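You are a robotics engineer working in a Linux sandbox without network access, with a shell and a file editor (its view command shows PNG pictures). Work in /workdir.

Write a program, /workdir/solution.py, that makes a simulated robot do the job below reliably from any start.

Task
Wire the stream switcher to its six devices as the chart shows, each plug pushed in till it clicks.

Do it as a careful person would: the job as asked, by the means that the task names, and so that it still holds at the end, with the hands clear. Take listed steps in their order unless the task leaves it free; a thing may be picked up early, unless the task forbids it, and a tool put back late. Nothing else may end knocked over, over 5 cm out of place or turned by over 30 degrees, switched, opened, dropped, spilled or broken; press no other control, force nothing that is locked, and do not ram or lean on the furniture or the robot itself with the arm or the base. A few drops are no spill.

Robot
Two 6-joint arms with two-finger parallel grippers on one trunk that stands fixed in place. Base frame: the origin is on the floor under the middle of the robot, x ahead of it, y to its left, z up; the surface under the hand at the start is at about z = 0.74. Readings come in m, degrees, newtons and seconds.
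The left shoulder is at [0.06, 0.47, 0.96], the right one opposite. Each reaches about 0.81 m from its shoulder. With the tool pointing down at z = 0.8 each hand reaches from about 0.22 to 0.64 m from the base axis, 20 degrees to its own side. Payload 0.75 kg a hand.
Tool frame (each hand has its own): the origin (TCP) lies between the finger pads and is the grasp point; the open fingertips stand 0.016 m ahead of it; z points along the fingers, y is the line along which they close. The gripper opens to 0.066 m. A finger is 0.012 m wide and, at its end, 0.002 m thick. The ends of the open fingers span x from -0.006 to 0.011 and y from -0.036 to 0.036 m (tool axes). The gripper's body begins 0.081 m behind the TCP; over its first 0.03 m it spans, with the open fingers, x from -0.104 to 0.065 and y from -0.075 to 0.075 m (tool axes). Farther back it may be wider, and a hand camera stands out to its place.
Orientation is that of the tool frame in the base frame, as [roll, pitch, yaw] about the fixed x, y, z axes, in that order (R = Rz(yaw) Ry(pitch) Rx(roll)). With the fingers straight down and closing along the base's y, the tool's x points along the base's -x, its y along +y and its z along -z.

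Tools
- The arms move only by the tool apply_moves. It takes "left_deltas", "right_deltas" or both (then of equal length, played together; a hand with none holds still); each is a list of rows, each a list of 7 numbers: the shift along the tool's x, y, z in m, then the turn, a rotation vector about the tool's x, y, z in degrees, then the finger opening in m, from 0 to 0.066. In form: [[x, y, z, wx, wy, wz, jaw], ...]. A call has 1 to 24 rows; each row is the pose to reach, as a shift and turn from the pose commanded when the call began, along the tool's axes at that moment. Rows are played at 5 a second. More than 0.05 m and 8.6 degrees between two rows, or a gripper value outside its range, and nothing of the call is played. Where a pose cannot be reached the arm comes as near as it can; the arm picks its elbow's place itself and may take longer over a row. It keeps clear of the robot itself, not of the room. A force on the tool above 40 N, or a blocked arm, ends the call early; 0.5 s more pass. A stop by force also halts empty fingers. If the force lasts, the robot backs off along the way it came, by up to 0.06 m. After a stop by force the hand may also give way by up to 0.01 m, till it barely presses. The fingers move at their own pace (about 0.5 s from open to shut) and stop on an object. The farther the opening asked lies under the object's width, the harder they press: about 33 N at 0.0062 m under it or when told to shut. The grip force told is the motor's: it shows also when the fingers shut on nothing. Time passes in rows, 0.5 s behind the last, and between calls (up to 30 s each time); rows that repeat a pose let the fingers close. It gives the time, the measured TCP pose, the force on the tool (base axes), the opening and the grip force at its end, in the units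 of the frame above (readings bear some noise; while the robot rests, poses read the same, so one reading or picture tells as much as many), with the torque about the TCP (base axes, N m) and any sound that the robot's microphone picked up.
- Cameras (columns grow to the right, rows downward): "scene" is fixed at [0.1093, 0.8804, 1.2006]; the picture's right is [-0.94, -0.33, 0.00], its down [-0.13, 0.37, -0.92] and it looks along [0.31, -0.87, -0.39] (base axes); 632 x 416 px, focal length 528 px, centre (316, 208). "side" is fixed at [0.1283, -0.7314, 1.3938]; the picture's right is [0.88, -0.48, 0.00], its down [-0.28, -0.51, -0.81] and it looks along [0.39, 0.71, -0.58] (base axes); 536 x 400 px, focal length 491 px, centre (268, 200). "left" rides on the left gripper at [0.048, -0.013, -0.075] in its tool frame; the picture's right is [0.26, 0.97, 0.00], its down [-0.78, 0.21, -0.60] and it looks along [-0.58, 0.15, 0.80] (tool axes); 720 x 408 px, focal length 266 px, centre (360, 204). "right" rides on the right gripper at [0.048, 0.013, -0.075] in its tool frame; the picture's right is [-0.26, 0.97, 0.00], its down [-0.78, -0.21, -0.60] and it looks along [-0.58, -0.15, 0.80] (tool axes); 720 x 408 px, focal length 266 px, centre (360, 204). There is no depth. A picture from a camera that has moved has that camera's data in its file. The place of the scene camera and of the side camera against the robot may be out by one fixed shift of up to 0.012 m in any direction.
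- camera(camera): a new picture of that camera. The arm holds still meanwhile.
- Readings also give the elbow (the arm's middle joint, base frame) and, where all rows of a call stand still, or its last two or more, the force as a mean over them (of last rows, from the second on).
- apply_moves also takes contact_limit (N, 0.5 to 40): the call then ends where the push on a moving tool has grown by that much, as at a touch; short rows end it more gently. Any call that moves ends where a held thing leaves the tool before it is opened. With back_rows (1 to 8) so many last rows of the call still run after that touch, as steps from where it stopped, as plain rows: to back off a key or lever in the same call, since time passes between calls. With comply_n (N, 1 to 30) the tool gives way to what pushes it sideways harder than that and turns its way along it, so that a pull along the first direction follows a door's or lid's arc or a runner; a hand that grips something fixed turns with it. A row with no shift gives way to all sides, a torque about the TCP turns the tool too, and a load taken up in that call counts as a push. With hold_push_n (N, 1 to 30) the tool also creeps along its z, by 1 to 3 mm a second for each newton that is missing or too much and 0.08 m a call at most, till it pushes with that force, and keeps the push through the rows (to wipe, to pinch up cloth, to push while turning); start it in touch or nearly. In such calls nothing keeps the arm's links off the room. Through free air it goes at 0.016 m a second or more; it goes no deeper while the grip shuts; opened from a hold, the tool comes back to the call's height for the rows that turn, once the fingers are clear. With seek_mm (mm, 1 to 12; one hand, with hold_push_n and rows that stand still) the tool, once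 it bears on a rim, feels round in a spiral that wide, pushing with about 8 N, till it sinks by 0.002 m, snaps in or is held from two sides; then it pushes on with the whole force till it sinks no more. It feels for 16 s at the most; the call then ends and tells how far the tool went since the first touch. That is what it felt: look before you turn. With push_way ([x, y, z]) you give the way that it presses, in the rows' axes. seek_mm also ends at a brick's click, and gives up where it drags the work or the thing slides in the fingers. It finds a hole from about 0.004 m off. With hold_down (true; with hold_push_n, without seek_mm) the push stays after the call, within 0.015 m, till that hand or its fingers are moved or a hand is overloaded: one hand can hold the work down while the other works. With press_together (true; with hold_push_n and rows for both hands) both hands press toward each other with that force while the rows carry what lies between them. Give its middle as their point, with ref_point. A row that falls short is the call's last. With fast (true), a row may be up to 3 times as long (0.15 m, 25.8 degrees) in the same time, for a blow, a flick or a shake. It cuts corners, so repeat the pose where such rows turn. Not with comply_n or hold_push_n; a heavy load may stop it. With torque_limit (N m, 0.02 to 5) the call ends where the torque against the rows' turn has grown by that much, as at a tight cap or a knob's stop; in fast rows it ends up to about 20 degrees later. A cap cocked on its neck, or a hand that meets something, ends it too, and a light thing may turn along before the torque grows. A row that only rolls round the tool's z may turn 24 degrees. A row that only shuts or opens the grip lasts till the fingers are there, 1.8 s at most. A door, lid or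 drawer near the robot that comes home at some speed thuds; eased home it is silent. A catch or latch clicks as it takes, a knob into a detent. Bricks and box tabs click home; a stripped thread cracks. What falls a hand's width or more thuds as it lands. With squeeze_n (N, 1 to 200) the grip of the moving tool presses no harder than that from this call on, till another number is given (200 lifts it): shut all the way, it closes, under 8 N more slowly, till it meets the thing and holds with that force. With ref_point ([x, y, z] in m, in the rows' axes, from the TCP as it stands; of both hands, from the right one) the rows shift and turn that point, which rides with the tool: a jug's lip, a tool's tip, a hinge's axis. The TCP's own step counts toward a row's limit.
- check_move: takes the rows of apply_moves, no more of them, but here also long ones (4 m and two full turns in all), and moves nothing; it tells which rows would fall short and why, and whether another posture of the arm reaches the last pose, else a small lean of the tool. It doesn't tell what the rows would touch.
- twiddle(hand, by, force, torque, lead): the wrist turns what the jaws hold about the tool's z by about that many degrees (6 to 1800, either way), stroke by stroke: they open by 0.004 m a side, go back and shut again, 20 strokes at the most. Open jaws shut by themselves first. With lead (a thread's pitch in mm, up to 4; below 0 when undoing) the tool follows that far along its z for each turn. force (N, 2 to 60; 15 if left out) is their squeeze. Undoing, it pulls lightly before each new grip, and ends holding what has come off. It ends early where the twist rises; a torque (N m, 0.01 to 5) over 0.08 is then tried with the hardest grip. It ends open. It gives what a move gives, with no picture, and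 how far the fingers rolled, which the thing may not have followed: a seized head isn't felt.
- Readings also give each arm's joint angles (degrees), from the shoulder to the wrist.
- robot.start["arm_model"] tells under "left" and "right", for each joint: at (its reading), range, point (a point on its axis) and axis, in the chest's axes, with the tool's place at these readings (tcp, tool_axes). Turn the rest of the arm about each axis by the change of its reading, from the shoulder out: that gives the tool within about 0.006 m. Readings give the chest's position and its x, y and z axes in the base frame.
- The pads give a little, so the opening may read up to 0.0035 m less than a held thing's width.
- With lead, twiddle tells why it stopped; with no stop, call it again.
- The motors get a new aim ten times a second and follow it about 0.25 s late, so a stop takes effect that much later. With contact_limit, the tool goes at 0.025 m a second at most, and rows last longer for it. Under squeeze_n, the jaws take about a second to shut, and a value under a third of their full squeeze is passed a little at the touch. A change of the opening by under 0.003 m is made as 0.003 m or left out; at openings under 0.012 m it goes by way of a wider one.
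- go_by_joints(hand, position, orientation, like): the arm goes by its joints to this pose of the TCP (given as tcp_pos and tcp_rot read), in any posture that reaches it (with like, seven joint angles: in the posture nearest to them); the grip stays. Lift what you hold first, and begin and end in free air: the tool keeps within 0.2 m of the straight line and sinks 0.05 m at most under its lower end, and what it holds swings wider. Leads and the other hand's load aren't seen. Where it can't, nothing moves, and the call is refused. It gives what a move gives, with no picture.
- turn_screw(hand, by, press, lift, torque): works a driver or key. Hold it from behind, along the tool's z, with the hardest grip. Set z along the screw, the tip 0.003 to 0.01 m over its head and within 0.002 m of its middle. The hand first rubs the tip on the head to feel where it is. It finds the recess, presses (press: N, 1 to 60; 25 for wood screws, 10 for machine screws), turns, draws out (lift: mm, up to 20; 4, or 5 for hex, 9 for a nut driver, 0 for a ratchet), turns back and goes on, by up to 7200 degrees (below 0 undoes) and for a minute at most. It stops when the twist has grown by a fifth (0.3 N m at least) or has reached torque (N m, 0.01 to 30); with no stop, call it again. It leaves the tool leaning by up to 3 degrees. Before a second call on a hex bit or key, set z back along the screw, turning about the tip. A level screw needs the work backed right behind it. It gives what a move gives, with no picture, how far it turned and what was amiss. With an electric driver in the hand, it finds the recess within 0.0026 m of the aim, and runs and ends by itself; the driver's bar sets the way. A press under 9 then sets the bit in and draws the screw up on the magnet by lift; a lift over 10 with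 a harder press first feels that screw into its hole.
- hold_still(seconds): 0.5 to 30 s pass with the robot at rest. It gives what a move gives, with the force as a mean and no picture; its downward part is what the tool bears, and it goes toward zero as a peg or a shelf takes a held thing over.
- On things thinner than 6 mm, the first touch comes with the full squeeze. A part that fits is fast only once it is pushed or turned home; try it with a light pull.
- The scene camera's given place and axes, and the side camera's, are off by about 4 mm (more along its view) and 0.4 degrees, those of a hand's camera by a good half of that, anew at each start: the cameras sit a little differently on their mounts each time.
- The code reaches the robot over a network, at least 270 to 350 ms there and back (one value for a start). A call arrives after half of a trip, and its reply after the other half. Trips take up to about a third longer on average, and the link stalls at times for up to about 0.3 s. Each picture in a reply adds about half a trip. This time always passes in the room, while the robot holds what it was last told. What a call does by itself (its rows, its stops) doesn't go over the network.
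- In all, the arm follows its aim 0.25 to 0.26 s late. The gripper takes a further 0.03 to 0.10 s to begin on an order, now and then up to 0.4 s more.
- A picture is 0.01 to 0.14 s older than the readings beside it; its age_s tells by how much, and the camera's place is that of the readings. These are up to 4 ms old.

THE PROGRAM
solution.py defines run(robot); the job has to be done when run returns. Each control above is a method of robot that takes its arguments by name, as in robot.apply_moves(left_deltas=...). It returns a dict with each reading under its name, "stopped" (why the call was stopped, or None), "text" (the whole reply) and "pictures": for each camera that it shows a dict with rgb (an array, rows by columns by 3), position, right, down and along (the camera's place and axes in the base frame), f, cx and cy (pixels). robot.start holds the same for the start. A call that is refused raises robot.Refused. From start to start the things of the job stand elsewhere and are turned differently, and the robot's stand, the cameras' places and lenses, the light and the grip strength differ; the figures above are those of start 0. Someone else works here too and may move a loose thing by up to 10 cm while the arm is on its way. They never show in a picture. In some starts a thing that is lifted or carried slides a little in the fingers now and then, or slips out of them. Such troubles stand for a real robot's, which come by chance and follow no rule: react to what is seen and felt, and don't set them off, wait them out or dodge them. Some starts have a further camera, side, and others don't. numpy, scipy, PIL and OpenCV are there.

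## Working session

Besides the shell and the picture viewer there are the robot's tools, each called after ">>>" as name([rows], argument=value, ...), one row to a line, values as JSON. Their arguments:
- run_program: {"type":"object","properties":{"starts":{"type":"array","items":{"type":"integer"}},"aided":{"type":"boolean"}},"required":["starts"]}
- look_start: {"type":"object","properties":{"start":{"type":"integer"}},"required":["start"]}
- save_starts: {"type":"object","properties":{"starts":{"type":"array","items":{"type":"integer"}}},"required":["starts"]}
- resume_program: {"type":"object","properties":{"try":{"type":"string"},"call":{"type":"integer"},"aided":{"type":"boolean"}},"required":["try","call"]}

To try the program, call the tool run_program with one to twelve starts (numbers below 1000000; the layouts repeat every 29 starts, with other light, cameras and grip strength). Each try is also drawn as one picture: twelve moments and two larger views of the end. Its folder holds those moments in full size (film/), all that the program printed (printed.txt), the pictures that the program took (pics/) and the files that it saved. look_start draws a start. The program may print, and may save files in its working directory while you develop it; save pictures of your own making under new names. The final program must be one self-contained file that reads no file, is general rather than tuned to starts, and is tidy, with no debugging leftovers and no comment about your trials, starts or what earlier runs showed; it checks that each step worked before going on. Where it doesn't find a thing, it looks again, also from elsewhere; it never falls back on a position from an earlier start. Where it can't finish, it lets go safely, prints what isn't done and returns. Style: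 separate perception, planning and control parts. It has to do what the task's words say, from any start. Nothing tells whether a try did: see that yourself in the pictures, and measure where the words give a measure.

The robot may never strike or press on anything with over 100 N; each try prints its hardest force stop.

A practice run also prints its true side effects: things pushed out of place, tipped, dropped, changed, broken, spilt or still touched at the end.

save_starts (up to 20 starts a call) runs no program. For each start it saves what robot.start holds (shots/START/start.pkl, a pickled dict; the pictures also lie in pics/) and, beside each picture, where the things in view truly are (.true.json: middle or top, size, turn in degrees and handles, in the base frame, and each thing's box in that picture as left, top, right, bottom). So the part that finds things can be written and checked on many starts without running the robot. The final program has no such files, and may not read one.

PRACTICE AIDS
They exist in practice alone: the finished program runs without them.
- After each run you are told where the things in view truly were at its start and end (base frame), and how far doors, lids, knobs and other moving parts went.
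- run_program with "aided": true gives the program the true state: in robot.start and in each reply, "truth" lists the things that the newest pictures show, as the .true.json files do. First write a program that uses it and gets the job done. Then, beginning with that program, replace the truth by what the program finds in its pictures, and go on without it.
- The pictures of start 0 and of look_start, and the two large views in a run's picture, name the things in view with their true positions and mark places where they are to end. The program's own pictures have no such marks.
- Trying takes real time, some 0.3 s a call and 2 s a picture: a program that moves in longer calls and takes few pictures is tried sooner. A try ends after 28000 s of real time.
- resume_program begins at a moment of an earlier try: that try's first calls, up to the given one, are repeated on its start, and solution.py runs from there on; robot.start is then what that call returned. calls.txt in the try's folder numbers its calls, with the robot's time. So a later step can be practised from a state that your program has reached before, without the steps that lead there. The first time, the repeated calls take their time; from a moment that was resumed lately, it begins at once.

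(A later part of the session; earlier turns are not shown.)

```bash
cd /workdir && cat src/p5*.py
```

```text
# ---------------------------------------------------------------- perception: plugs
# A plug's state is its shift and turn about the middle of its body, and the blur (pixels) by
# which it looks thicker than it is. Its pose is in the base frame or, while held, in the tool's.

MIDDLE = frame((-17 * MM, 0, 0))
UNITS = np.array([MM, MM, MM, DEG, DEG, DEG, 1])
GUESSED = UNITS * [8, 8, 2.5, 4, 5, 15, 0.3]
LYING_FLAT = UNITS * [5, 5, 0.6, 1, 1.2, 8, 0.3]
ROLLED = UNITS * [5, 5, 1.5, 10, 5, 8, 0.3]
NEW_VIEW = UNITS * [2, 2, 0.8, 1, 1, 3, 0.3]
GRASPED_FLAT = UNITS * [3, 0.6, 0.4, 1.2, 0.8, 1.5, 0.3]
GRASPED = UNITS * [3, 0.6, 1.5, 1.2, 4, 1.5, 0.3]
IN_SOCKET = UNITS * [4, 1, 0.5, 1, 1, 2, 0.3]
ASKEW_IN_SOCKET = UNITS * [4, 4, 0.5, 8, 3, 6, 0.3]
STEADY = UNITS * [0.12, 0.15, 0.12, 0.4, 0.4, 0.4, 0.3]
PUSHED_BACK = UNITS * [3, 0.1, 0.05, 0.1, 0.1, 0.1, 0.3]
TIPPED = UNITS * [0.4, 0.15, 0.4, 0.4, 8, 0.4, 0.3]
SLID = UNITS * [4, 0.3, 3, 1, 5, 1, 0.2]

# share: how much of its outline a picture bears out; seen: how much is in view; engaged: its tip is in a socket.
Plug = namedtuple("Plug", "colour pose doubt blur share seen engaged", defaults=(np.zeros((7, 7)), 0, 0, 0, False))


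def middle_of(plug):
    return (plug.pose @ MIDDLE)[:3, 3]


def tip_of(plug):
    return plug.pose @ frame((tip_length(plug.colour), 0, 0))


def shifted(plug, pose):
    """A plug carried over into another frame."""
    return plug._replace(pose=pose @ plug.pose)


def lying(colour, x, y, heading):
    return Plug(colour, level((x, y, TABLE + CHART[colour].body[2] * MM / 2), heading))


def flattened(plug):
    return lying(plug.colour, *plug.pose[:2, 3], heading_of(plug.pose))


def seated(plug):
    """A plug set level at the height of the sockets."""
    return Plug(plug.colour, level((*plug.pose[:2, 3], SOCKET_HEIGHT), heading_of(plug.pose)), engaged=True)


def rolled(plug, roll):
    """A plug that rests on one of its long edges."""
    pose = flattened(plug).pose @ frame(turn=(roll, 0, 0))
    return Plug(plug.colour, raised(pose, TABLE - place(pose, plug_pieces(plug.colour)[0])[:, 2].min()))


def reversed_plug(plug):
    return Plug(plug.colour, flattened(plug).pose @ MIDDLE @ level((0, 0, 0), np.pi) @ inverse(MIDDLE))


def is_sunk(plug):
    """Whether a pose would put a plug into the table."""
    return place(plug.pose, plug_pieces(plug.colour)[0])[:, 2].min() < TABLE - 2.5 * MM


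def squared(plug):
    """A plug in the tool's frame, set square between the pads."""
    (x, _, z), axis = middle_of(plug), plug.pose[:3, 0]
    pose = frame((x, 0, z)) @ inverse(leaning(np.arctan2(axis[2], -axis[0]))) @ inverse(MIDDLE)
    return Plug(plug.colour, pose, engaged=plug.engaged)


def plug_edges(sight, tone, hidden, plug, pose, reach):
    body, boot, tip = plug_pieces(plug.colour)
    neck, beyond = sight.outline(boot, pose, 2.5), hidden | sight.cover([body], pose, 2)
    sides = neck[0][:, 0] > boot[:, 0].min() + MM
    edges = [sight.edges(tone, sight.outline(body, pose, 2.5), hidden | sight.cover([boot], pose, 2), reach),
             sight.edges(tone, [part[sides] for part in neck], beyond, reach)]
    if tip_length(plug.colour) > 0.02 and not plug.engaged:
        point = sight.outline(tip, pose, 1)
        end = point[0][:, 0] > tip_length(plug.colour) - 2 * MM
        edges.append(sight.edges(sight.grey, [part[end] for part in point], beyond, min(reach, 5), 0))
    return join(edges)


def fit_plug(sight, camera, plug, drift, reaches=(8, 5, 3, 2), pitch=0.0):
    """Refine a plug that may have drifted by so much; it is given in the same frame as the camera."""
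    tone, hidden = sight.tone(plug.colour), sight.hidden | sight.other_leads(plug.colour)
    seen_from = inverse(camera) @ plug.pose @ MIDDLE
    per_pixel = length(seen_from[:3, 3]) / sight.focal / (np.array(CHART[plug.colour].body) * MM / 2)

    def poses_of(state):
        return [seen_from @ twist(state) @ np.diag([*(1 + state[6] * per_pixel), 1]) @ inverse(MIDDLE)]

    prior = Estimate(np.r_[np.zeros(6), plug.blur], plug.doubt + np.diag(drift ** 2))
    (state, doubt), [(good, expected)] = fit_edges(
        sight, prior, poses_of, lambda poses, reach: [plug_edges(sight, tone, hidden, plug, poses[0], reach)],
        reaches, prior.value + [0, 0, 0, 0, pitch, 0, 0])
    pose = seen_from @ twist(state) @ inverse(MIDDLE)
    pixels = sight.outline(plug_pieces(plug.colour)[0], pose)[1]
    seen = sight.shows(pixels, hidden).sum() / max(len(pixels), 1)
    return Plug(plug.colour, camera @ pose, doubt, state[6], good / max(expected, 1), seen, plug.engaged)


def preferred(likely, others, margin):
    """The best of the likely fits, unless another one is better by a margin."""
    best = max(likely, key=merit)
    return max([best] + [other for other in others if merit(other) > merit(best) + margin], key=merit)


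def fit_resting(sight, camera, plug):
    """A plug seen again from nearer; on the table it most likely lies flat."""
    plug = plug._replace(blur=0)
    fits = [fit_plug(sight, camera, plug, NEW_VIEW), fit_plug(sight, camera, plug, GUESSED, (16, 10, 6, 3, 2))]
    if plug.engaged:
        return preferred(fits[:1], fits[1:], 0.1)
    flat = [fit_plug(sight, camera, flattened(plug), LYING_FLAT, reaches)
            for reaches in ((7, 4, 3, 2), (14, 9, 5, 3, 2))]
    best = preferred(flat, [fit for fit in fits if not is_sunk(fit)], 0.08)
    _, width, height = CHART[plug.colour].body
    rolls = () if best.share > 0.88 else (0, 30, -30) if width == height else (0, 30, -30, 60, -60, 90)
    fits = [fit_plug(sight, camera, rolled(plug, roll * DEG), ROLLED, (10, 6, 4, 3, 2)) for roll in rolls]
    return preferred([best], [fit for fit in fits if not is_sunk(fit)], 0.12)


def fit_grasped(sight, mount, tool, plug):
    """A plug just taken, in the tool's frame; it may have lain flat or with one end up."""
    reaches, seen = (10, 6, 4, 3, 2), squared(shifted(plug, inverse(tool)))
    fits = [fit_plug(sight, mount, seen, GRASPED, reaches, pitch * DEG) for pitch in (0, 6, -6)]
    if middle_of(plug)[2] - middle_of(flattened(plug))[2] > 2 * MM or abs(plug.pose[2, 0]) > 4 * DEG:
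        return preferred(fits[:1], fits[1:], 0.05)
    seen = squared(shifted(flattened(plug), inverse(tool)))
    flat = [fit_plug(sight, mount, seen, GRASPED_FLAT, reaches[first:]) for first in (0, 2)]
    return preferred(flat, [fit for fit in fits if not is_sunk(shifted(fit, tool))], 0.12)


def is_slip(mount, first, second):
    """Whether a held plug can have moved so, and visibly; along the camera's view, little can be seen."""
    ends = [(0, 0, 0), (-BODY * MM, 0, 0)]
    before, after = (place(plug.pose, ends) - mount[:3, 3] for plug in (first, second))
    across = (length(np.cross(after, before)) / length(before)).max()
    return 0.6 * MM < across < 5.5 * MM and length(untwist(inverse(first.pose) @ second.pose)[3:]) < 10 * DEG


def fit_held(sight, mount, grasped):
    """The held plug as it was grasped, unless the picture shows that it has slid; also tells whether it has."""
    grasped = grasped._replace(doubt=np.zeros((7, 7)))
    steady = fit_plug(sight, mount, grasped, STEADY * (0.1 if grasped.engaged else 1) ** (UNITS < 1), (4, 3, 2))
    if steady.share > 0.85:
        return steady, False
    tipped = [(TIPPED, (7, 4, 3, 2), pitch) for pitch in (0, 6, -6)]
    if grasped.engaged:
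        trials = [([(PUSHED_BACK, (7, 4, 3, 2), 0)], 0.17), (tipped, 0.35)]
    else:
        trials = [(tipped, 0.17), ([(SLID, (7, 4, 3, 2), 0), (SLID, (20, 13, 8, 4, 3, 2), 0)], 0.17)]
    best = steady
    for trial, margin in trials:
        fits = [fit_plug(sight, mount, grasped, drift, reaches, pitch * DEG) for drift, reaches, pitch in trial]
        best = preferred([best], [fit for fit in fits if fit.share > 0.75 and is_slip(mount, grasped, fit)], margin)
    return best, best is not steady


def is_reversed(survey, sight, plug):
    """Whether a plug fits better the other way round, with its cord where its tip was thought to be."""
    if merit(fit_plug(sight, survey.camera(sight), reversed_plug(plug), LYING_FLAT)) < merit(plug) + 0.04:
        return False
    cords = Plan(survey, sight, Plan.FLAT).likeness(plug.colour)
    return taken(cords, plug, np.arange(12, 24) * MM, np.arange(-5, 6) * MM).max(0).mean() > 0.5


def lies_over(sight, mount, plug):
    """Whether another lead lies on a held plug between the fingers or before them; glare looks like a white one."""
    _, width, height = CHART[plug.colour].body
    top = np.vstack([section((width - 2, 0), x) for x in (-1, -18)]) + [0, 0, height * MM / 2]
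    top, rear = (sight.cover([face], inverse(mount) @ plug.pose, 0) > sight.hidden
                 for face in (top, section((width - 4, height - 4), -BODY)))
    coloured = cv2.erode(sight.other_leads(plug.colour), disc(7))
    pale = (sight.likeness("white") > 0.5) & (plug.colour != "white")
    return coloured[top].sum() > 20 or min(pale[top].sum(), pale[rear].sum()) > 40


def seat_of(survey, sight, box, colour):
    """The plug in a socket as a picture shows it, or None; and whether the socket is seen to be open."""
    camera, socket = survey.camera(sight), survey.socket(box, colour)
    guesses = [Plug(colour, socket @ frame((-gap, 0, 0)), engaged=True)
               for gap in np.arange(0, tip_length(colour), 4 * MM)]
    plug = preferred([fit_plug(sight, camera, guess, IN_SOCKET, (5, 3, 2)) for guess in guesses],
                     [fit_plug(sight, camera, guess, ASKEW_IN_SOCKET, (14, 8, 5, 3, 2)) for guess in guesses], 0.12)
    pose = inverse(camera) @ socket
    hole = sight.edges(sight.grey, sight.outline(section(CHART[colour].socket, -0.3), pose, 1.5), sight.hidden, 2, -1)
    found = plug.share > 0.7 and plug.seen > 0.5
    return plug if found else None, not found and sight.agreement(hole, pose) > max(0.75 * hole.expected, 5)


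def refind_by_plug(survey, sight, box, colour):
    """Look for a box that has been pulled away by the plug that sticks in it; tells whether it was found."""
    camera, fingers = survey.camera(sight), sight.hidden
    plan = Plan(survey, sight, (SOCKET_HEIGHT, SOCKET_HEIGHT), beyond=0.03)
    for _, guess in plan.plug_guesses(colour, plan.likeness(colour)):
        plug = fit_plug(sight, camera, seated(guess), LYING_FLAT)
        moves = survey.moves_to(box, colour, *plug.pose[:2, 3], (heading_of(plug.pose), survey.part(box)[2]))
        sight.hidden = fingers | sight.other_leads(None) | sight.cover(plug_pieces(colour), inverse(camera) @ plug.pose, 4)
        found = plug.share > 0.75 and survey.follow(sight, box, moves, (3 * MM, 3 * MM, 6 * DEG), 0.85)
        sight.hidden = fingers
        if found:
            return True
    return False


class Plan:
    """The table in one picture, as seen from straight above; rows run along x, columns along y."""

    CELL = 1.5 * MM
    CORNER = np.array([0.14, -0.72])
    SHAPE = (320, 960)
    # The plan's height at the boxes and away from them: for leads that lie loose, and for plugged-in ones.
    FLAT, HANGING = (TABLE + 8 * MM, TABLE + 8 * MM), (SOCKET_HEIGHT, TABLE + 8 * MM)

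    def __init__(self, survey, sight, heights, beyond=0.0):
        """The plan ends at the fronts of the boxes, or so far beyond them."""
        cells = self.CORNER + np.moveaxis(np.indices(self.SHAPE), 0, -1) * self.CELL
        before = survey.fronts(cells[0, :, 1]) + beyond - cells[..., 0]
        points = place(inverse(survey.camera(sight)), np.dstack([cells, np.interp(before, (0.05, 0.13), heights)]))
        self.sight, self.pixels = sight, sight.project(points)
        self.shown = sight.shows(self.pixels, sight.hidden) & (points[..., 2] > 0.03)
        self.seen = self.shown & (length(points) < 0.42) & (before > 0)

    @classmethod
    def cells(cls, points):
        """Columns and rows of points on the table."""
        return ((points[..., :2] - cls.CORNER) / cls.CELL)[..., ::-1] + 0.5

    def likeness(self, colour):
        likeness = sample(self.sight.likeness(colour), self.pixels) * self.seen
        if colour not in HUES:
            grey = sample(self.sight.grey, self.pixels)
            bare = np.float32(likeness > 0.7)
            filled = np.where(bare, grey, cv2.blur(grey * bare, (31, 31)) / (cv2.blur(bare, (31, 31)) + 1e-6))
            ground = cv2.medianBlur(np.uint8(np.clip(filled, 0, 255)), 41)
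            likeness *= np.clip((grey / (ground + 5.0) - 1.08) / 0.17, 0, 1)
        return likeness

    def plug_guesses(self, colour, likeness):
        """Scores and plugs for the thick patches of a colour that have a cord at one end only."""
        size = CHART[colour].body
        thick = cv2.morphologyEx(likeness, cv2.MORPH_OPEN, disc(5))
        along, across = np.meshgrid(np.arange(-size[0] - 24, 14, 1.5), np.arange(-19.5, 20, 1.5))
        body = (along > -size[0]) & (along < 0) & (abs(across) < size[1] / 2)
        cord = (along < -size[0] - 3) & (abs(across) < 3)
        clear = ((abs(across) > size[1] / 2 + 4) & (abs(across) < size[1] / 2 + 9) & (along < 0)
                 | (along > 5) & (abs(across) < size[1] / 2))
        headings = np.arange(-18, 18) * 10 * DEG
        ways = np.c_[np.cos(headings), np.sin(headings)][:, None]
        sides = ways[..., ::-1] * [-1, 1]
        parts = [(image, MM * (ways * along[part, None] + sides * across[part, None]), weight)
                 for image, part, weight in ((thick, body, 1), (likeness, cord, 0.5), (likeness, clear, -1))]
        patches, guesses = cv2.blur(thick, (7, 7)), []
        while patches.max() > 0.35 and len(guesses) < 6:
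            row, column = np.unravel_index(patches.argmax(), self.SHAPE)
            cv2.circle(patches, (int(column), int(row)), 9, 0, -1)
            trials = []
            for ahead, aside in product(range(3, size[0], 3), (-3, 0, 3)):
                fronts = self.CORNER + self.CELL * np.array([row, column]) + MM * (ahead * ways + aside * sides)
                score = sum(weight * sample(image, self.cells(fronts + offsets)).mean(1)
                            for image, offsets, weight in parts)
                trials.append((score.max(), *fronts[score.argmax(), 0], headings[score.argmax()]))
            guesses.append(max(trials))
        return [(score, lying(colour, *spot)) for score, *spot in guesses if score > 0.4]

    def shows_way(self, plug, likeness):
        """Whether a plug's cord is seen, or else that none leaves its front: a metal tip looks like a cord's start."""
        cord = taken(likeness, plug, np.arange(-BODY - 30, -BODY - 12) * MM, np.arange(-12, 13) * MM)
        return cord.sum() > 25 or taken(np.float32(self.shown), plug, np.arange(12, 25) * MM, [0]).mean() > 0.5


def taken(plan, plug, along, across):
    """What a plan holds on a grid in a plug's frame."""
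    grid = np.dstack([*np.meshgrid(along, across), np.zeros((len(across), len(along)))])
    return sample(plan, Plan.cells(place(flattened(plug).pose, grid)))


class Table:
    """What lies on the table: the loose plugs of each lead and the cords."""

    def __init__(self, survey):
        self.survey = survey
        self.loose = {colour: [] for colour in CHART}
        self.cords = {colour: np.zeros(Plan.SHAPE, np.float32) for colour in CHART}
        self.fresh, self.seen = [], np.zeros(Plan.SHAPE, bool)

    def doubt_all(self):
        """Note that anything may have moved since it was seen."""
        self.fresh, self.seen = [], np.zeros(Plan.SHAPE, bool)

    def plugs(self):
        return sum(self.loose.values(), [])

    def open_sockets(self, colour):
        """The boxes that still want a plug of this lead, from left to right."""
        boxes = [box for box in ("switcher", CHART[colour].device)
                 if box in self.survey.known and (box, colour) not in self.survey.filled]
        return sorted(boxes, key=lambda box: -self.survey.socket(box, colour)[1, 3])

    def wanted(self, colour):
        """How many plugs of a lead are in no socket."""
        return 2 - sum(lead == colour for _, lead in self.survey.filled)

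    def is_fresh(self, plug):
        return any(plug is other for other in self.fresh)

    def forget(self, plug):
        self.loose[plug.colour] = [other for other in self.loose[plug.colour] if other is not plug]

    def update(self, sight):
        """Take in a picture from above."""
        camera, fingers = self.survey.camera(sight), sight.hidden

        def cover(plugs, parts=slice(None)):
            pieces = [place(plug.pose, piece) for plug in plugs for piece in plug_pieces(plug.colour)[parts]]
            return sight.cover(pieces, inverse(camera), 3)

        sight.hidden = fingers | self.survey.filled_mask(sight)
        flat, hanging = (Plan(self.survey, sight, heights) for heights in (Plan.FLAT, Plan.HANGING))
        sight.hidden, tips, self.seen = fingers, np.zeros_like(fingers), self.seen | flat.seen
        for colour in (*HUES, "white"):
            wanted = self.wanted(colour)
            plan = flat if wanted else hanging
            likeness = plan.likeness(colour)
            found = find_plugs(sight, camera, plan, colour, likeness)[:wanted] if wanted else []
            self.merge(colour, found, plan, wanted)
            tips |= cover(found, slice(2, 3))
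            explained = cover(found) | tips * (colour == "white")
            self.cords[colour][plan.seen] = (likeness * (1 - sample(explained, plan.pixels)))[plan.seen]

    def merge(self, colour, found, plan, wanted):
        """Put newly found plugs in the place of those that the picture should have shown."""
        kept = []
        for old in self.loose[colour]:
            twin = next((new for new in found if length(middle_of(new) - middle_of(old)) < 0.015), None)
            outline = plan.cells(place(old.pose, plug_pieces(colour)[0]))[None]
            if twin is None and sample(np.float32(plan.seen), outline).mean() < 0.9:
                kept.append(old)
            elif twin is not None and self.is_fresh(old) and merit(old) > merit(twin):
                found = [old if new is twin else new for new in found]
        self.fresh += found
        self.loose[colour] = sorted(found + kept, key=lambda plug: -merit(plug) - 0.2 * self.is_fresh(plug))[:wanted]

    def obstacles(self, plug, own_cord=True):
        """Plan of the cords and of all plugs but one; those in sockets stand high and count as wider."""
        obstacles = np.max([cords for colour, cords in self.cords.items() if own_cord or colour != plug.colour], 0)
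        pieces = [place(other.pose, piece) for other in self.plugs() if other is not plug
                  for piece in plug_pieces(other.colour)]
        for box, colour in self.survey.filled:
            outline = np.vstack([section((CHART[colour].body[1] + 12, 0), x) for x in (0, -BODY - 4)])
            pieces.append(place(self.survey.socket(box, colour), np.vstack([outline, section((12, 0), -BODY - 3 * BOOT)])))
        for piece in pieces:
            cv2.fillConvexPoly(obstacles, cv2.convexHull(np.int32(Plan.cells(piece))), 1.5)
        return obstacles


def merit(plug):
    return plug.share * (0.5 + 0.5 * plug.seen)


def find_plugs(sight, camera, plan, colour, likeness):
    """The plugs of one colour that lie on the table in a picture, the surest first."""
    fits = [(score, fit_plug(sight, camera, guess, GUESSED)) for score, guess in plan.plug_guesses(colour, likeness)]
    plugs = []
    for score, plug in sorted(fits, key=lambda fit: -fit[0] - merit(fit[1])):
        if (plug.share > 0.6 and plug.seen > 0.55 and score + merit(plug) > 1.35 and plan.shows_way(plug, likeness)
                and all(length(middle_of(plug) - middle_of(other)) > 0.012 for other in plugs)):
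            plugs.append(plug)
    return plugs


# ---------------------------------------------------------------- perception: cords
# A cord is a list of knots. A knot's place is a plug-like frame on the cord that heads for the plug
# from whose front its distance is counted.

Knot = namedtuple("Knot", "distance place")
KNOT_PITCH = 10 * MM


def trace_cord(table, plug):
    """Follow a plug's cord over its whole length, on the best guess where it is hidden."""
    own = table.cords[plug.colour] * table.seen
    others = np.max([cords for colour, cords in table.cords.items() if colour != plug.colour], 0)
    hidden = np.maximum(cv2.dilate(others, disc(3)), ~table.seen)
    worth = np.maximum(2 * cv2.GaussianBlur(own, (0, 0), 1) - 0.8, 0.9 * hidden - 0.8)
    turns, asides = np.arange(-32, 33, 8) * DEG, np.arange(-12, 13, 2) * MM
    starts = place(flattened(plug).pose, [(-(BODY + BOOT - 1) * MM, aside, 0) for aside in asides])
    paths = np.c_[starts[:, :2], np.full(len(starts), heading_of(plug.pose))][:, None]
    scores = -(asides / (12 * MM if plug.engaged else 3 * MM)) ** 2
    for _ in range(round(CORD * MM / KNOT_PITCH)):
        ends, bends = np.repeat(paths[:, -1], len(turns), 0), np.tile(turns, len(paths))
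        ends[:, 2] += bends
        steps = -KNOT_PITCH * np.c_[np.cos(ends[:, 2]), np.sin(ends[:, 2])]
        along = ends[:, None, :2] + steps[:, None] * [[1 / 3], [2 / 3], [1]]
        ends[:, :2] += steps
        scores = np.repeat(scores, len(turns)) + sample(worth, Plan.cells(along)).mean(1) - 1.5 * bends ** 2
        best = np.argsort(-scores)
        _, distinct = np.unique(np.round(ends[best] / (2.5 * MM, 2.5 * MM, 16 * DEG)), axis=0, return_index=True)
        best = best[np.sort(distinct)[:400]]
        paths, scores = np.hstack([paths[best // len(turns)], ends[best, None]]), scores[best]
    return [Knot((BODY + BOOT - 1) * MM + k * KNOT_PITCH, lying(plug.colour, *end)) for k, end in enumerate(paths[0])]


def far_end(cord):
    """The plug at the other end of a cord, and the cord as it runs from there."""
    whole, about = (2 * (BODY + BOOT) + CORD) * MM, level((0, 0, 0), np.pi)
    cord = [Knot(whole - distance, Plug(here.colour, here.pose @ about)) for distance, here in reversed(cord)]
    return Plug(cord[0].place.colour, cord[0].place.pose @ frame((cord[0].distance, 0, 0))), cord


def cord_likeness(cords, here):
    """How clearly a plan shows a cord at a place, with nothing of its colour beside it."""
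    profile = taken(cords, here, np.arange(-8, 9, 2) * MM, np.array([-1.5, 0, 1.5, -7, 7]) * MM).mean(1)
    return profile[:3].mean() - profile[3:].mean()


def cords_near(plan, here):
    """Places on a lead's cord round a place where it was seen before, the likeliest first."""
    cords, found = plan.likeness(here.colour), []
    for along in np.arange(-12, 13, 6) * MM:
        options = [(Plug(here.colour, here.pose @ level((along, aside, 0), turn)), 12 * abs(aside) + 0.15 * abs(turn))
                   for aside, turn in product(np.arange(-20, 21) * MM, np.arange(-40, 41, 10) * DEG)]
        found.append(max(((cord_likeness(cords, option) - cost - 10 * abs(along), option) for option, cost in options),
                         key=lambda entry: entry[0]))
    return [option for score, option in sorted(found, key=lambda entry: -entry[0]) if score > 0.25]
```

```bash
cd /workdir && cat src/p7*.py src/p8*.py
```

```text
# ---------------------------------------------------------------- control: one arm

OPEN = 0.066


class Setback(Exception):
    """A step did not work out; the job goes on from a new look."""


class Caught(Setback):
    """The hand or what it holds cannot move on freely."""


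class Stopped(Caught):
    """The robot ended a move early."""


class Arm:
    """Moves one hand to true poses, making up for its readings' errors and its joints' friction."""

    # A joint sags by so much per metre of lever, and sticks till its aim leads it by so much more.
    SAG = np.array([0, 2.15, 2.15, 3, 3.3, 0]) * DEG
    FRICTION = np.array([0.26, 0.69, 0.5, 0.28, 0.18, 0.42]) * DEG
    STIFFNESS = np.array([72, 140, 220, 70, 45, 10])

    def __init__(self, rig, hand):
        self.rig, self.hand, self.survey = rig, hand, rig.survey
        self.chain = rig.survey.chains[hand]
        self.aim, self.jaw = self.read_pose, self.opening
        self.held = self.grasped = None

    @property
    def joints(self):
        return self.chain.blend(np.radians(self.rig.reply[self.hand + "_joint angles"]), self.read_pose)

    @property
    def read_pose(self):
        return read_pose(self.rig.reply, self.hand)

    @property
    def opening(self):
        return self.rig.reply[self.hand + "_gripper_width"]

    @property
    def force(self):
        return np.array(self.rig.reply[self.hand + "_contact_force"])

    @property
    def pose(self):
        return self.survey.tool(self.hand, self.joints, self.read_pose)

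    def joints_for(self, goal, near=None):
        return self.survey.joints_for(self.hand, goal, self.joints if near is None else near)[0]

    def sag(self, joints):
        return self.SAG * self.chain.jacobian(joints)[1][2]

    def relax(self):
        """Note that a stop has made the motors hold the arm where it is."""
        self.aim = self.chain.forward(self.joints + self.sag(self.joints))

    def play(self, aims):
        """Send poses to the motors, 24 at a time."""
        for first in range(0, len(aims), 24):
            steps = [untwist(inverse(self.aim) @ aim) for aim in aims[first:first + 24]]
            rows = [[*step[:3], *np.degrees(step[3:]), self.jaw] for step in steps]
            reply = self.rig.call("apply_moves", **{self.hand + "_deltas": np.array(rows).tolist()})
            self.aim = aims[first:first + 24][-1]
            short = untwist(inverse(self.aim) @ self.read_pose)
            if reply["stopped"] or "out of reach" in reply["text"] and length(short[:3]) + 0.1 * length(short[3:]) > 0.03:
                self.relax()
                raise Stopped(reply["stopped"] or "out of reach")

    def aim_for(self, target, lead):
        aim = np.clip(target + self.sag(target) + lead, self.chain.low + 0.2 * DEG, self.chain.high - 0.2 * DEG)
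        return self.chain.forward(aim)

    def led(self, target, way, lead):
        """The aim that brings the joints to a target when they come to it by a given way."""
        lead = np.where(way > 0.04 * DEG, np.maximum(lead, self.FRICTION), lead)
        lead = np.where(way < -0.04 * DEG, np.minimum(lead, -self.FRICTION), lead)
        return self.aim_for(target, lead)

    def pressing(self, goal, way, force=np.zeros(3), point=np.zeros(3)):
        """The aim at which the tool, come to a goal along a way, presses with a force at a point of its own."""
        target = self.joints_for(goal)
        turns = target - self.joints_for(frame(-0.01 * way) @ goal, target)
        jacobian = self.chain.jacobian(target)[1]
        torques = jacobian.T @ np.r_[force, np.cross(goal[:3, :3] @ point, force)]
        return self.aim_for(target, self.FRICTION * np.tanh(turns / (0.15 * DEG)) + torques / self.STIFFNESS)

    def move(self, *goals, pace=0.03, jaw=None):
        """Go along straight lines through true poses."""
        self.jaw = self.jaw if jaw is None else jaw
        aims = [self.aim]
        for start, goal in zip([self.pose, *goals], goals):
            joints = self.joints_for(goal, self.chain.posture(goal))
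            way = joints - self.joints_for(toward(goal, start, 0.01), joints)
            aims += between(aims[-1], self.led(joints, way, np.zeros(6)), pace)
        self.play(aims[1:])

    def settle(self, goal, along, tolerances, rounds=5):
        """Nudge the hand till its pinch is at its place for a goal, within tolerances along a frame's axes."""
        for done in range(rounds + 1):
            miss = (place(self.pose, PINCH) - place(goal, PINCH)) @ along[:3, :3]
            if abs(miss / tolerances).max() < 1 + 0.2 * done or done == rounds:
                return abs(miss / tolerances).max()
            joints, target = self.joints, self.joints_for(goal)
            lead = self.chain.solve(self.aim, joints)[0] - joints - self.sag(target)
            lead = np.clip(lead, -2.5 * self.FRICTION, 2.5 * self.FRICTION)
            self.play(between(self.aim, self.led(target, target - joints, lead), 0.012))

    def grip(self, jaw):
        self.jaw = jaw
        self.play([self.aim])

    def anchor(self, goal):
        """Go to a true pose in free air by an absolute order, after which the aim is known for sure."""
        target = self.joints_for(goal, self.chain.posture(goal))
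        aim, like = self.chain.forward(target), np.zeros(7)
        like[self.chain.moving] = np.degrees(target)
        angles = Rotation.from_matrix(aim[:3, :3]).as_euler("xyz", degrees=True)
        try:
            reply = self.rig.call("go_by_joints", hand=self.hand, position=aim[:3, 3].tolist(),
                                  orientation=angles.tolist(), like=like.tolist())
        except self.rig.robot.Refused:
            self.move(goal)
            return
        self.aim = aim
        if reply["stopped"]:
            self.relax()

    def rest(self):
        """Wait, and listen, till the arm has stopped swinging or creeping."""
        for _ in range(4):
            before = self.read_pose
            self.rig.call("hold_still", seconds=0.5)
            if length((self.read_pose - before)[:3, 3]) < 0.3 * MM:
                return

    def still_picture(self):
        for _ in range(3):
            picture = self.rig.call("camera", camera=self.hand)["pictures"][self.hand]
            sight = Sight(self.hand, picture, self.joints, self.opening)
            if length((sight.read_pose - self.read_pose @ self.survey.mounts[self.hand])[:3, 3]) < 1.8 * MM:
                break
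            self.rest()
        return sight

    def look(self, box=None, moves=((0, 0, 0),)):
        """Take a picture and learn from it about all boxes, or about one that may have made one of some moves."""
        sight, survey = self.still_picture(), self.survey
        survey.begin(sight)
        fingers = sight.hidden
        if self.held:
            self.held, slid = fit_held(sight, survey.mount(self.hand), self.grasped)
            self.grasped = self.held if slid else self.grasped
            pose = inverse(survey.mount(self.hand)) @ self.held.pose
            sight.hidden = fingers | sight.cover(plug_pieces(self.held.colour), pose, 4)
        sight.hidden = sight.hidden | sight.other_leads(None) | survey.filled_mask(sight)
        if box:
            travel = np.abs(moves).max()
            share = survey.follow(sight, box, moves, (0.8 * MM + travel / 6, 0.5 * MM + travel / 6, 0.4 * DEG + 5 * travel))
            sight.fits = {box: share if share > 0.85 else survey.refind(sight, box, max(0.88, share + 0.1)) or share}
        else:
            sight.fits = survey.update(sight) if self.hand in survey.locked else {}
        sight.hidden = fingers
        return sight


class Rig:
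    """The robot, its newest readings, what it has heard and what is known of the room."""

    def __init__(self, robot):
        self.robot, self.reply = robot, robot.start
        start = robot.start
        mounts = {hand: inverse(read_pose(start, hand)) @ Sight(hand, start["pictures"][hand], None, 0).read_pose
                  for hand in HANDS}
        self.survey = Survey({hand: Chain(start, hand) for hand in HANDS}, mounts)
        self.arms = {hand: Arm(self, hand) for hand in HANDS}
        self.heard = Counter()

    def call(self, control, **arguments):
        reply = getattr(self.robot, control)(**arguments)
        if "left_tcp_pos" in reply:
            self.reply = reply
        sounds = str(reply.get("heard"))
        self.heard.update(click="snap" in sounds or "click" in sounds, pop="pop" in sounds)
        return reply


def read_pose(reply, hand):
    turn = Rotation.from_euler("xyz", reply[hand + "_tcp_rot"], degrees=True)
    return frame(reply[hand + "_tcp_pos"], turn.as_rotvec())


# ---------------------------------------------------------------- control: handling a plug

def sight_plug(arm, plug):
    """A closer look at a plug that lies before the fingers."""
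    sight = arm.look()
    seen = fit_resting(sight, arm.survey.camera(sight), plug)
    if seen.share < 0.5 or seen.seen < 0.3 or plug.pose[:3, 0] @ seen.pose[:3, 0] < np.cos(28 * DEG):
        raise Setback("the plug is not where it was seen")
    if not plug.engaged and is_reversed(arm.survey, sight, seen):
        raise Setback("the plug lies the other way round")
    if not plug.engaged and seen.share > 0.85 and middle_of(seen)[2] > SOCKET_HEIGHT - 2.5 * MM:
        raise Setback("the plug sticks in a socket")
    return seen


def sight_cord(arm, here, grip):
    """A closer look at a cord that lies before the fingers; the best place to pinch it."""
    plan = Plan(arm.survey, arm.look(), Plan.FLAT)
    others = np.max([plan.likeness(colour) for colour in CHART if colour != here.colour], 0)
    places = cords_near(plan, here)
    places += [lying(here.colour, *seen.pose[:2, 3], heading_of(here.pose)) for seen in places]
    costs = [finger_room(others, others, seen, 0, CORD_WIDTH * MM)[0] + pick_cost(arm.survey, seen, grip) + 0.3 * rank
             for rank, seen in enumerate(places)]
    if not np.isfinite(costs).any():
        raise Setback("the cord is not where it was seen")
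    return places[np.argmin(costs)]


def holds(arm, colour):
    return -3.5 * MM < arm.opening - body_width(colour) < 1.5 * MM


def check_grip(arm, colour):
    if not holds(arm, colour):
        raise Setback("the fingers do not hold the plug by its sides")


def close_in(arm, pose, hold, gap):
    """Bring the fingers round what lies at a pose, and shut them."""
    across = np.clip(gap - MM, MM, 2 * MM)
    arm.settle(hover_pose(pose @ hold, 0.016), pose, [4 * MM, across, 5 * MM])
    if arm.settle(pose @ hold, pose, [2.5 * MM, across, 1.2 * MM]) > 3:
        raise Setback("something is in the fingers' way")
    arm.grip(0.0)


def grasp(arm, step):
    """Take hold of a plug's body, looking twice on the way, and find how it sits in the fingers."""
    plug, width, hold = step.plug, body_width(step.plug.colour), grip_pose(step.plug.colour, step.grip)
    taken_at = partial(taking_pose, arm.survey, step.grip)
    arm.move(raised(hover_pose(taken_at(plug) @ hold, 0.045), 0.015), jaw=width + 2 * max(step.gap, 7 * MM))
    plug = sight_plug(arm, plug)
    arm.move(hover_pose(taken_at(plug) @ hold, 0.02), pace=0.015, jaw=width + 2 * step.gap)
    plug = sight_plug(arm, plug)
    close_in(arm, taken_at(plug), hold, step.gap)
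    check_grip(arm, plug.colour)
    sight = arm.look()
    held = fit_grasped(sight, arm.survey.mount(arm.hand), arm.survey.tool_in(sight), plug)
    if held.share < 0.4:
        raise Setback("the plug cannot be made out in the fingers")
    arm.held = arm.grasped = held


def drag(arm, step):
    """Pinch a cord, looking twice on the way, and draw it over the table."""
    here, hold = step.plug, raised(grip_pose(step.plug.colour, step.grip), -MM)
    for rise in (0.03, 0.01):
        arm.move(raised(hover_pose(here.pose @ hold, 0.028), rise), jaw=CORD_WIDTH * MM + 2 * max(step.gap, 4 * MM))
        here = sight_cord(arm, here, step.grip)
    close_in(arm, here.pose, hold, step.gap)
    if not 0.5 * MM < arm.opening < 9 * MM:
        raise Setback("the fingers do not hold the cord")
    arm.move(*[raised(end.pose @ hold, 5 * MM) for end in (here, step.spot)], pace=0.012)


def lift(arm, pull):
    """Draw the held plug back from under the cords, raise it a little and see that none has come along."""
    low, back = raised(arm.pose, 3 * MM), -flattened(shifted(arm.held, arm.pose)).pose[:3, 0]
    for distance in (pull, 0.025, 0.025):
        drawn = within_reach(arm.survey, arm.hand, low, frame(distance * back) @ low, -2 * DEG)
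        arm.move(low, drawn, raised(drawn, 0.022), pace=0.012)
        check_grip(arm, arm.held.colour)
        if not lies_over(arm.look(), arm.survey.mount(arm.hand), arm.held):
            return
        low = drawn
    raise Caught("another lead is caught between the fingers")


def carry(arm, goal):
    """Bring the held plug over a pose, at carrying height and well in front of the boxes."""
    start, held = arm.pose @ arm.held.pose, arm.held
    front = arm.survey.fronts(np.linspace(start[1, 3], goal[1, 3], 20)).min() - tip_length(held.colour) - 0.025
    up, over = (level((min(pose[0, 3], front), pose[1, 3], CARRY_HEIGHT), heading_of(pose)) for pose in (start, goal))
    arm.move(*[pose @ inverse(held.pose) for pose in (up, over)], pace=0.02)
    check_grip(arm, held.colour)


def lower(arm, spot):
    goal = spot.pose @ inverse(arm.held.pose)
    arm.move(raised(goal, 0.012), pace=0.015)
    arm.settle(raised(goal, MM), spot.pose, [5 * MM, 5 * MM, 1.5 * MM], 2)


def lay_down(arm, spot):
    carry(arm, spot.pose)
    arm.look()
    lower(arm, spot)


def let_go(arm):
    """Open the fingers a little, draw them back along their length and rise clear of everything."""
    arm.held = None
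    for _ in range(3):
        with suppress(Stopped):
            if arm.jaw == 0 or arm.opening < arm.jaw - 3 * MM:
                arm.grip(min(OPEN, max(arm.opening, 0.012) + 0.012))
            if arm.pose[2, 3] < TABLE + 0.13:
                arm.play(between(arm.aim, hover_pose(arm.aim, 0.04), 0.012))
                arm.jaw = OPEN
                back = np.clip(arm.pose[0, 3] - arm.survey.part("switcher")[0] + 0.1, 0, 0.04)
                arm.play(between(arm.aim, frame((-back, 0, TABLE + 0.15 - arm.pose[2, 3])) @ arm.aim, 0.03))
            return


class Plugging:
    """Guides the held plug into a socket and pushes it home. Offsets are those of its tip in the socket's frame."""

    SIDEWAYS = np.array([0, 1, 1, 0.6, 0.6, 0.6])
    ALONG = np.eye(6)[0]
    # Sideways places and heights that are tried in turn; the tip's height is the less sure.
    TRIES = MM * np.array([(0, 0), (0, 0.5), (0, -1), (0, 1.5), (0.8, 0), (-0.8, 0), (0, -2), (0, 2.5)])
    RUB_FORCE, RUB_RADIUS, ROCK_ANGLE = 4, 2 * MM, 3 * DEG

    def __init__(self, arm, box):
        self.arm, self.box, self.colour = arm, box, arm.held.colour
        self.bias = np.zeros(6)
        self.unseen, self.deepest = np.zeros(2), 0
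        self.clicks = arm.rig.heard["click"]

    @property
    def socket(self):
        return self.arm.survey.socket(self.box, self.colour)

    @property
    def offset(self):
        return untwist(inverse(self.socket) @ self.arm.pose @ tip_of(self.arm.held))

    @property
    def depth(self):
        """How far the tip is surely inside; the box may have gone along with its unseen travel."""
        return self.offset[0] - self.unseen[0]

    @property
    def clicked(self):
        return self.arm.rig.heard["click"] > self.clicks

    def tool_for(self, offset):
        return self.socket @ twist(offset) @ inverse(tip_of(self.arm.held))

    def aim(self, offset, force=0.0, way=(1, 0, 0)):
        axes = self.socket[:3, :3]
        return self.arm.pressing(self.tool_for(offset + self.bias), axes @ way, force * axes[:, 0],
                                 self.arm.held.pose[:3, 3])

    def watch(self, drawn=0.0):
        """Look at the plug and at the box, which may have been pushed on or drawn back; tells whether both were seen."""
        arm = self.arm
        if self.offset[0] > 2 * MM:
            arm.rest()  # a click during a picture would go unheard
        check_grip(arm, self.colour)
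        arm.grasped = arm.grasped._replace(engaged=self.offset[0] > -MM)
        ahead, aside = self.unseen
        alongs = np.r_[np.linspace(0, ahead, 1 + int(ahead / (3 * MM) + 0.7)), -np.arange(3 * MM, drawn, 3 * MM)]
        moves = [np.r_[self.socket[:2, :2] @ move, 0]
                 for move in product(alongs, (0, aside) if abs(aside) > 2 * MM else (0,))]
        seen = arm.look(self.box, moves).fits[self.box] > 0
        if seen:
            self.unseen, self.deepest = np.zeros(2), max(self.deepest, self.offset[0])
        return seen and arm.held.share > 0.3

    def stand_off(self):
        """Hold the plug back, up and aside, where the camera sees the socket well."""
        arm = self.arm
        for aside in (12, -12):
            arm.move(self.tool_for(MM * np.array([-25, SIDE[arm.hand] * aside, 18, 0, 0, 0])), pace=0.02)
            if self.watch():
                break
        else:
            raise Setback("the plug or its socket cannot be made out")
        home = self.tool_for(tip_length(self.colour) * self.ALONG)
        if (reach_margin(arm.survey, arm.hand, home) < -2 * DEG
                or not is_clear(arm.survey, frame((-2 * MM, 0, 5 * MM)) @ home)):
            raise Setback("the plug cannot be pushed home with this grip")

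    def line_up(self, wanted):
        """Come straight at the socket and stop just before it, till the tip is where it is wanted."""
        arm = self.arm
        for done, gain in enumerate((0.8, 0.6, 0.5, 0.4, 0.4, 0.4, 0.4)):
            back = self.aim(wanted - 12 * MM * self.ALONG, way=(-1, 0, 0))
            near = self.aim(wanted - 3.5 * MM * self.ALONG)
            arm.play(between(arm.aim, back, 0.008) + between(back, near, 0.004) + [near])
            self.bias -= gain * (self.offset - wanted) * self.SIDEWAYS
            if done == 0:
                self.watch()
            miss = self.offset - wanted
            if length(miss[1:3]) < (0.9 + 0.2 * done) * MM and length(miss[3:]) < (1.2 + 0.2 * done) * DEG:
                return
        if length(miss[1:3]) > 3.5 * MM:
            raise Setback("something holds the plug off its socket")

    def press(self, aims):
        """Play some aims that push the plug; returns how far it went."""
        arm = self.arm
        before, reading = self.offset, length(arm.force)
        try:
            arm.play(aims + aims[-1:] * 2)
        finally:
            gone = (self.offset - before)[:2]
            self.unseen += max(gone[0], 0), gone[1]
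        if reading > 25 and length(arm.force) < 0.3 * reading and not self.clicked:
            arm.relax()
            raise Stopped("the robot has let off the push")
        check_grip(arm, self.colour)
        return gone[0]

    def thrust(self, offset, force, pace=0.006):
        return self.press(between(self.arm.aim, self.aim(offset, force), pace))

    def rub(self, offset):
        """Rub the tip round on the plate with a light push, so that it can drop into the socket."""
        aims = []
        for share in np.linspace(0, 1, 21):
            radius, angle = self.RUB_RADIUS * np.sin(np.pi * share) ** 0.7, 5 * np.pi * share
            outward, onward = (np.array([0, np.cos(turn), np.sin(turn)]) for turn in (angle, angle + np.pi / 2))
            aims.append(self.aim(offset + radius * np.r_[outward, 0, 0, 0], self.RUB_FORCE, onward + [0.2, 0, 0]))
        return self.press(aims + [self.aim(offset, self.RUB_FORCE)])

    def rock(self, offset, force):
        """Rock the plug round its tip under a push, which frees it where it has wedged."""
        shares = np.linspace(0, 1, 17)
        tilts = np.c_[np.cos(4 * np.pi * shares), np.sin(4 * np.pi * shares)] * np.sin(np.pi * shares)[:, None]
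        return self.press([self.aim(offset + np.r_[0, 0, 0, 0, self.ROCK_ANGLE * tilt], force) for tilt in tilts])

    def enter(self, wanted):
        """Bring the tip to the socket with a gentle push; tells whether it went in."""
        force, ahead, rubs, steer = 0, 2 * MM, 2, np.zeros(2)
        for step in range(22):
            offset = np.r_[ahead, wanted[1:3] + steer, 0, 0, 0]
            if force == self.RUB_FORCE and rubs and self.depth < 1.5 * MM:
                gone, rubs = self.rub(offset), rubs - 1
            else:
                gone = self.thrust(offset, force, 0.006 if step else 0.0015)
                force += 2 * (gone < 0.8 * MM)
            if not self.clicked and self.unseen[0] > (1 if force < 9 else 0.3) * MM:
                self.watch()
            if self.clicked or self.depth > 3 * MM:
                return True
            ahead = self.offset[0] + (2 if gone > MM and force < 5 else 1) * MM
            astray = (self.offset - wanted)[1:3]
            if self.depth < 1.5 * MM:
                steer = np.clip(steer - astray * max(0, 1 - 1.2 * MM / length(astray)), -3 * MM, 3 * MM)
                if length(astray) > 2.5 * MM and force > self.RUB_FORCE:
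                    break
            if force > (18 if self.depth > 1.2 * MM else 11):
                break
        self.ease()
        return self.unseen[0] > 1.5 * MM and self.watch() and self.depth > 3 * MM

    def drive(self, most):
        """Push a plug whose tip is inside ever harder, till it clicks or will not go on; long tips wedge sooner."""
        force, strained, gone = 0, 0, 2 * MM
        wanted, wedging = np.clip(self.offset[1:3], -1.8 * MM, 1.8 * MM), 10 if tip_length(self.colour) > 0.02 else 18
        for _ in range(60):
            if self.clicked or strained > 4 or force > most:
                break
            offset = np.r_[self.offset[0] + (2 if gone > MM and force < 5 else 1) * MM, wanted, 0, 0, 0]
            gone = (self.rock if gone < 0.8 * MM and force >= wedging else self.thrust)(offset, force)
            if not self.clicked and self.unseen[0] > 6 * MM:
                self.watch()
            if gone < 0.8 * MM and length(self.arm.force) > 33:
                strained += 1
            elif gone < 0.8 * MM:
                force += 2

    def push_home(self, most):
        """Drive the plug in, and begin afresh after a stop for as long as that brings it on."""
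        for _ in range(3):
            before = self.offset[0]
            with suppress(Stopped):
                self.drive(most)
            self.ease()
            if self.clicked or not self.watch() or self.offset[0] < before + 2 * MM:
                return

    def ease(self):
        """Take the push off without drawing the plug back; a plug that has clicked tells where its box is."""
        arm, survey, before = self.arm, self.arm.survey, self.offset
        if length(arm.force) > 8:
            axis = self.socket[:3, 0]
            with suppress(Stopped):
                arm.play(between(arm.aim, arm.pressing(arm.pose, axis * 0.01, axis), 0.02))
        self.unseen[0] += max(self.offset[0] - before[0], 0)
        if self.clicked:
            shift = self.offset[:2] - [tip_length(self.colour), 0]
            moved = self.socket[:2, :2] @ (shift * (abs(shift) > 2.5 * MM))
            survey.estimate = survey.loosened(self.box, (2 * MM, 1.5 * MM, 2 * DEG), survey.part(self.box) + [*moved, 0])

    def learn_from_touch(self):
        """A tip that meets the plate early or late is farther from the camera or nearer to it than it seems."""
        arm, late = self.arm, self.depth - np.clip(self.depth, -0.5 * MM, 1.8 * MM)
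        if -4 * MM < late < MM and self.unseen[0] < MM:
            view = middle_of(arm.held) - arm.survey.mount(arm.hand)[:3, 3]
            arm.held = arm.grasped = shifted(arm.grasped, frame(-late * view / length(view)))

    def withdraw(self):
        """Draw the tip back from the socket; tells whether it came out rather than taking the box along."""
        before = self.offset
        back = self.aim(before * [0, 1, 1, 0, 0, 0] - 12 * MM * self.ALONG, way=(-1, 0, 0))
        self.arm.play(between(self.arm.aim, back, 0.005))
        self.watch((before - self.offset + 2 * MM)[0] * (before[0] > 2.5 * MM))
        return self.offset[0] < 0

    def run(self):
        """Returns once the plug is in its socket, clicked or not; a deep one is not pulled, lest the box come along."""
        carry(self.arm, self.socket @ frame((-tip_length(self.colour) - 0.025, 0, 0)))
        self.arm.look()
        clearly_seen = None
        for across in self.TRIES:
            if clearly_seen is None or self.unseen.any() or length(self.socket[:2, 3] - clearly_seen) > 2.5 * MM:
                self.stand_off()
                clearly_seen = self.socket[:2, 3]
            wanted = np.r_[0, across, 0, 0, 0]
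            self.line_up(wanted)
            with suppress(Stopped):
                if self.enter(wanted):
                    self.push_home(36)
                else:
                    self.learn_from_touch()
            self.ease()
            if self.clicked or max(self.deepest, self.offset[0]) > 0.55 * tip_length(self.colour) or not self.withdraw():
                return
        raise Setback("the plug does not go in")

    def finish(self, most):
        """Push on a plug that is in its socket already."""
        self.watch()
        self.push_home(most)
```

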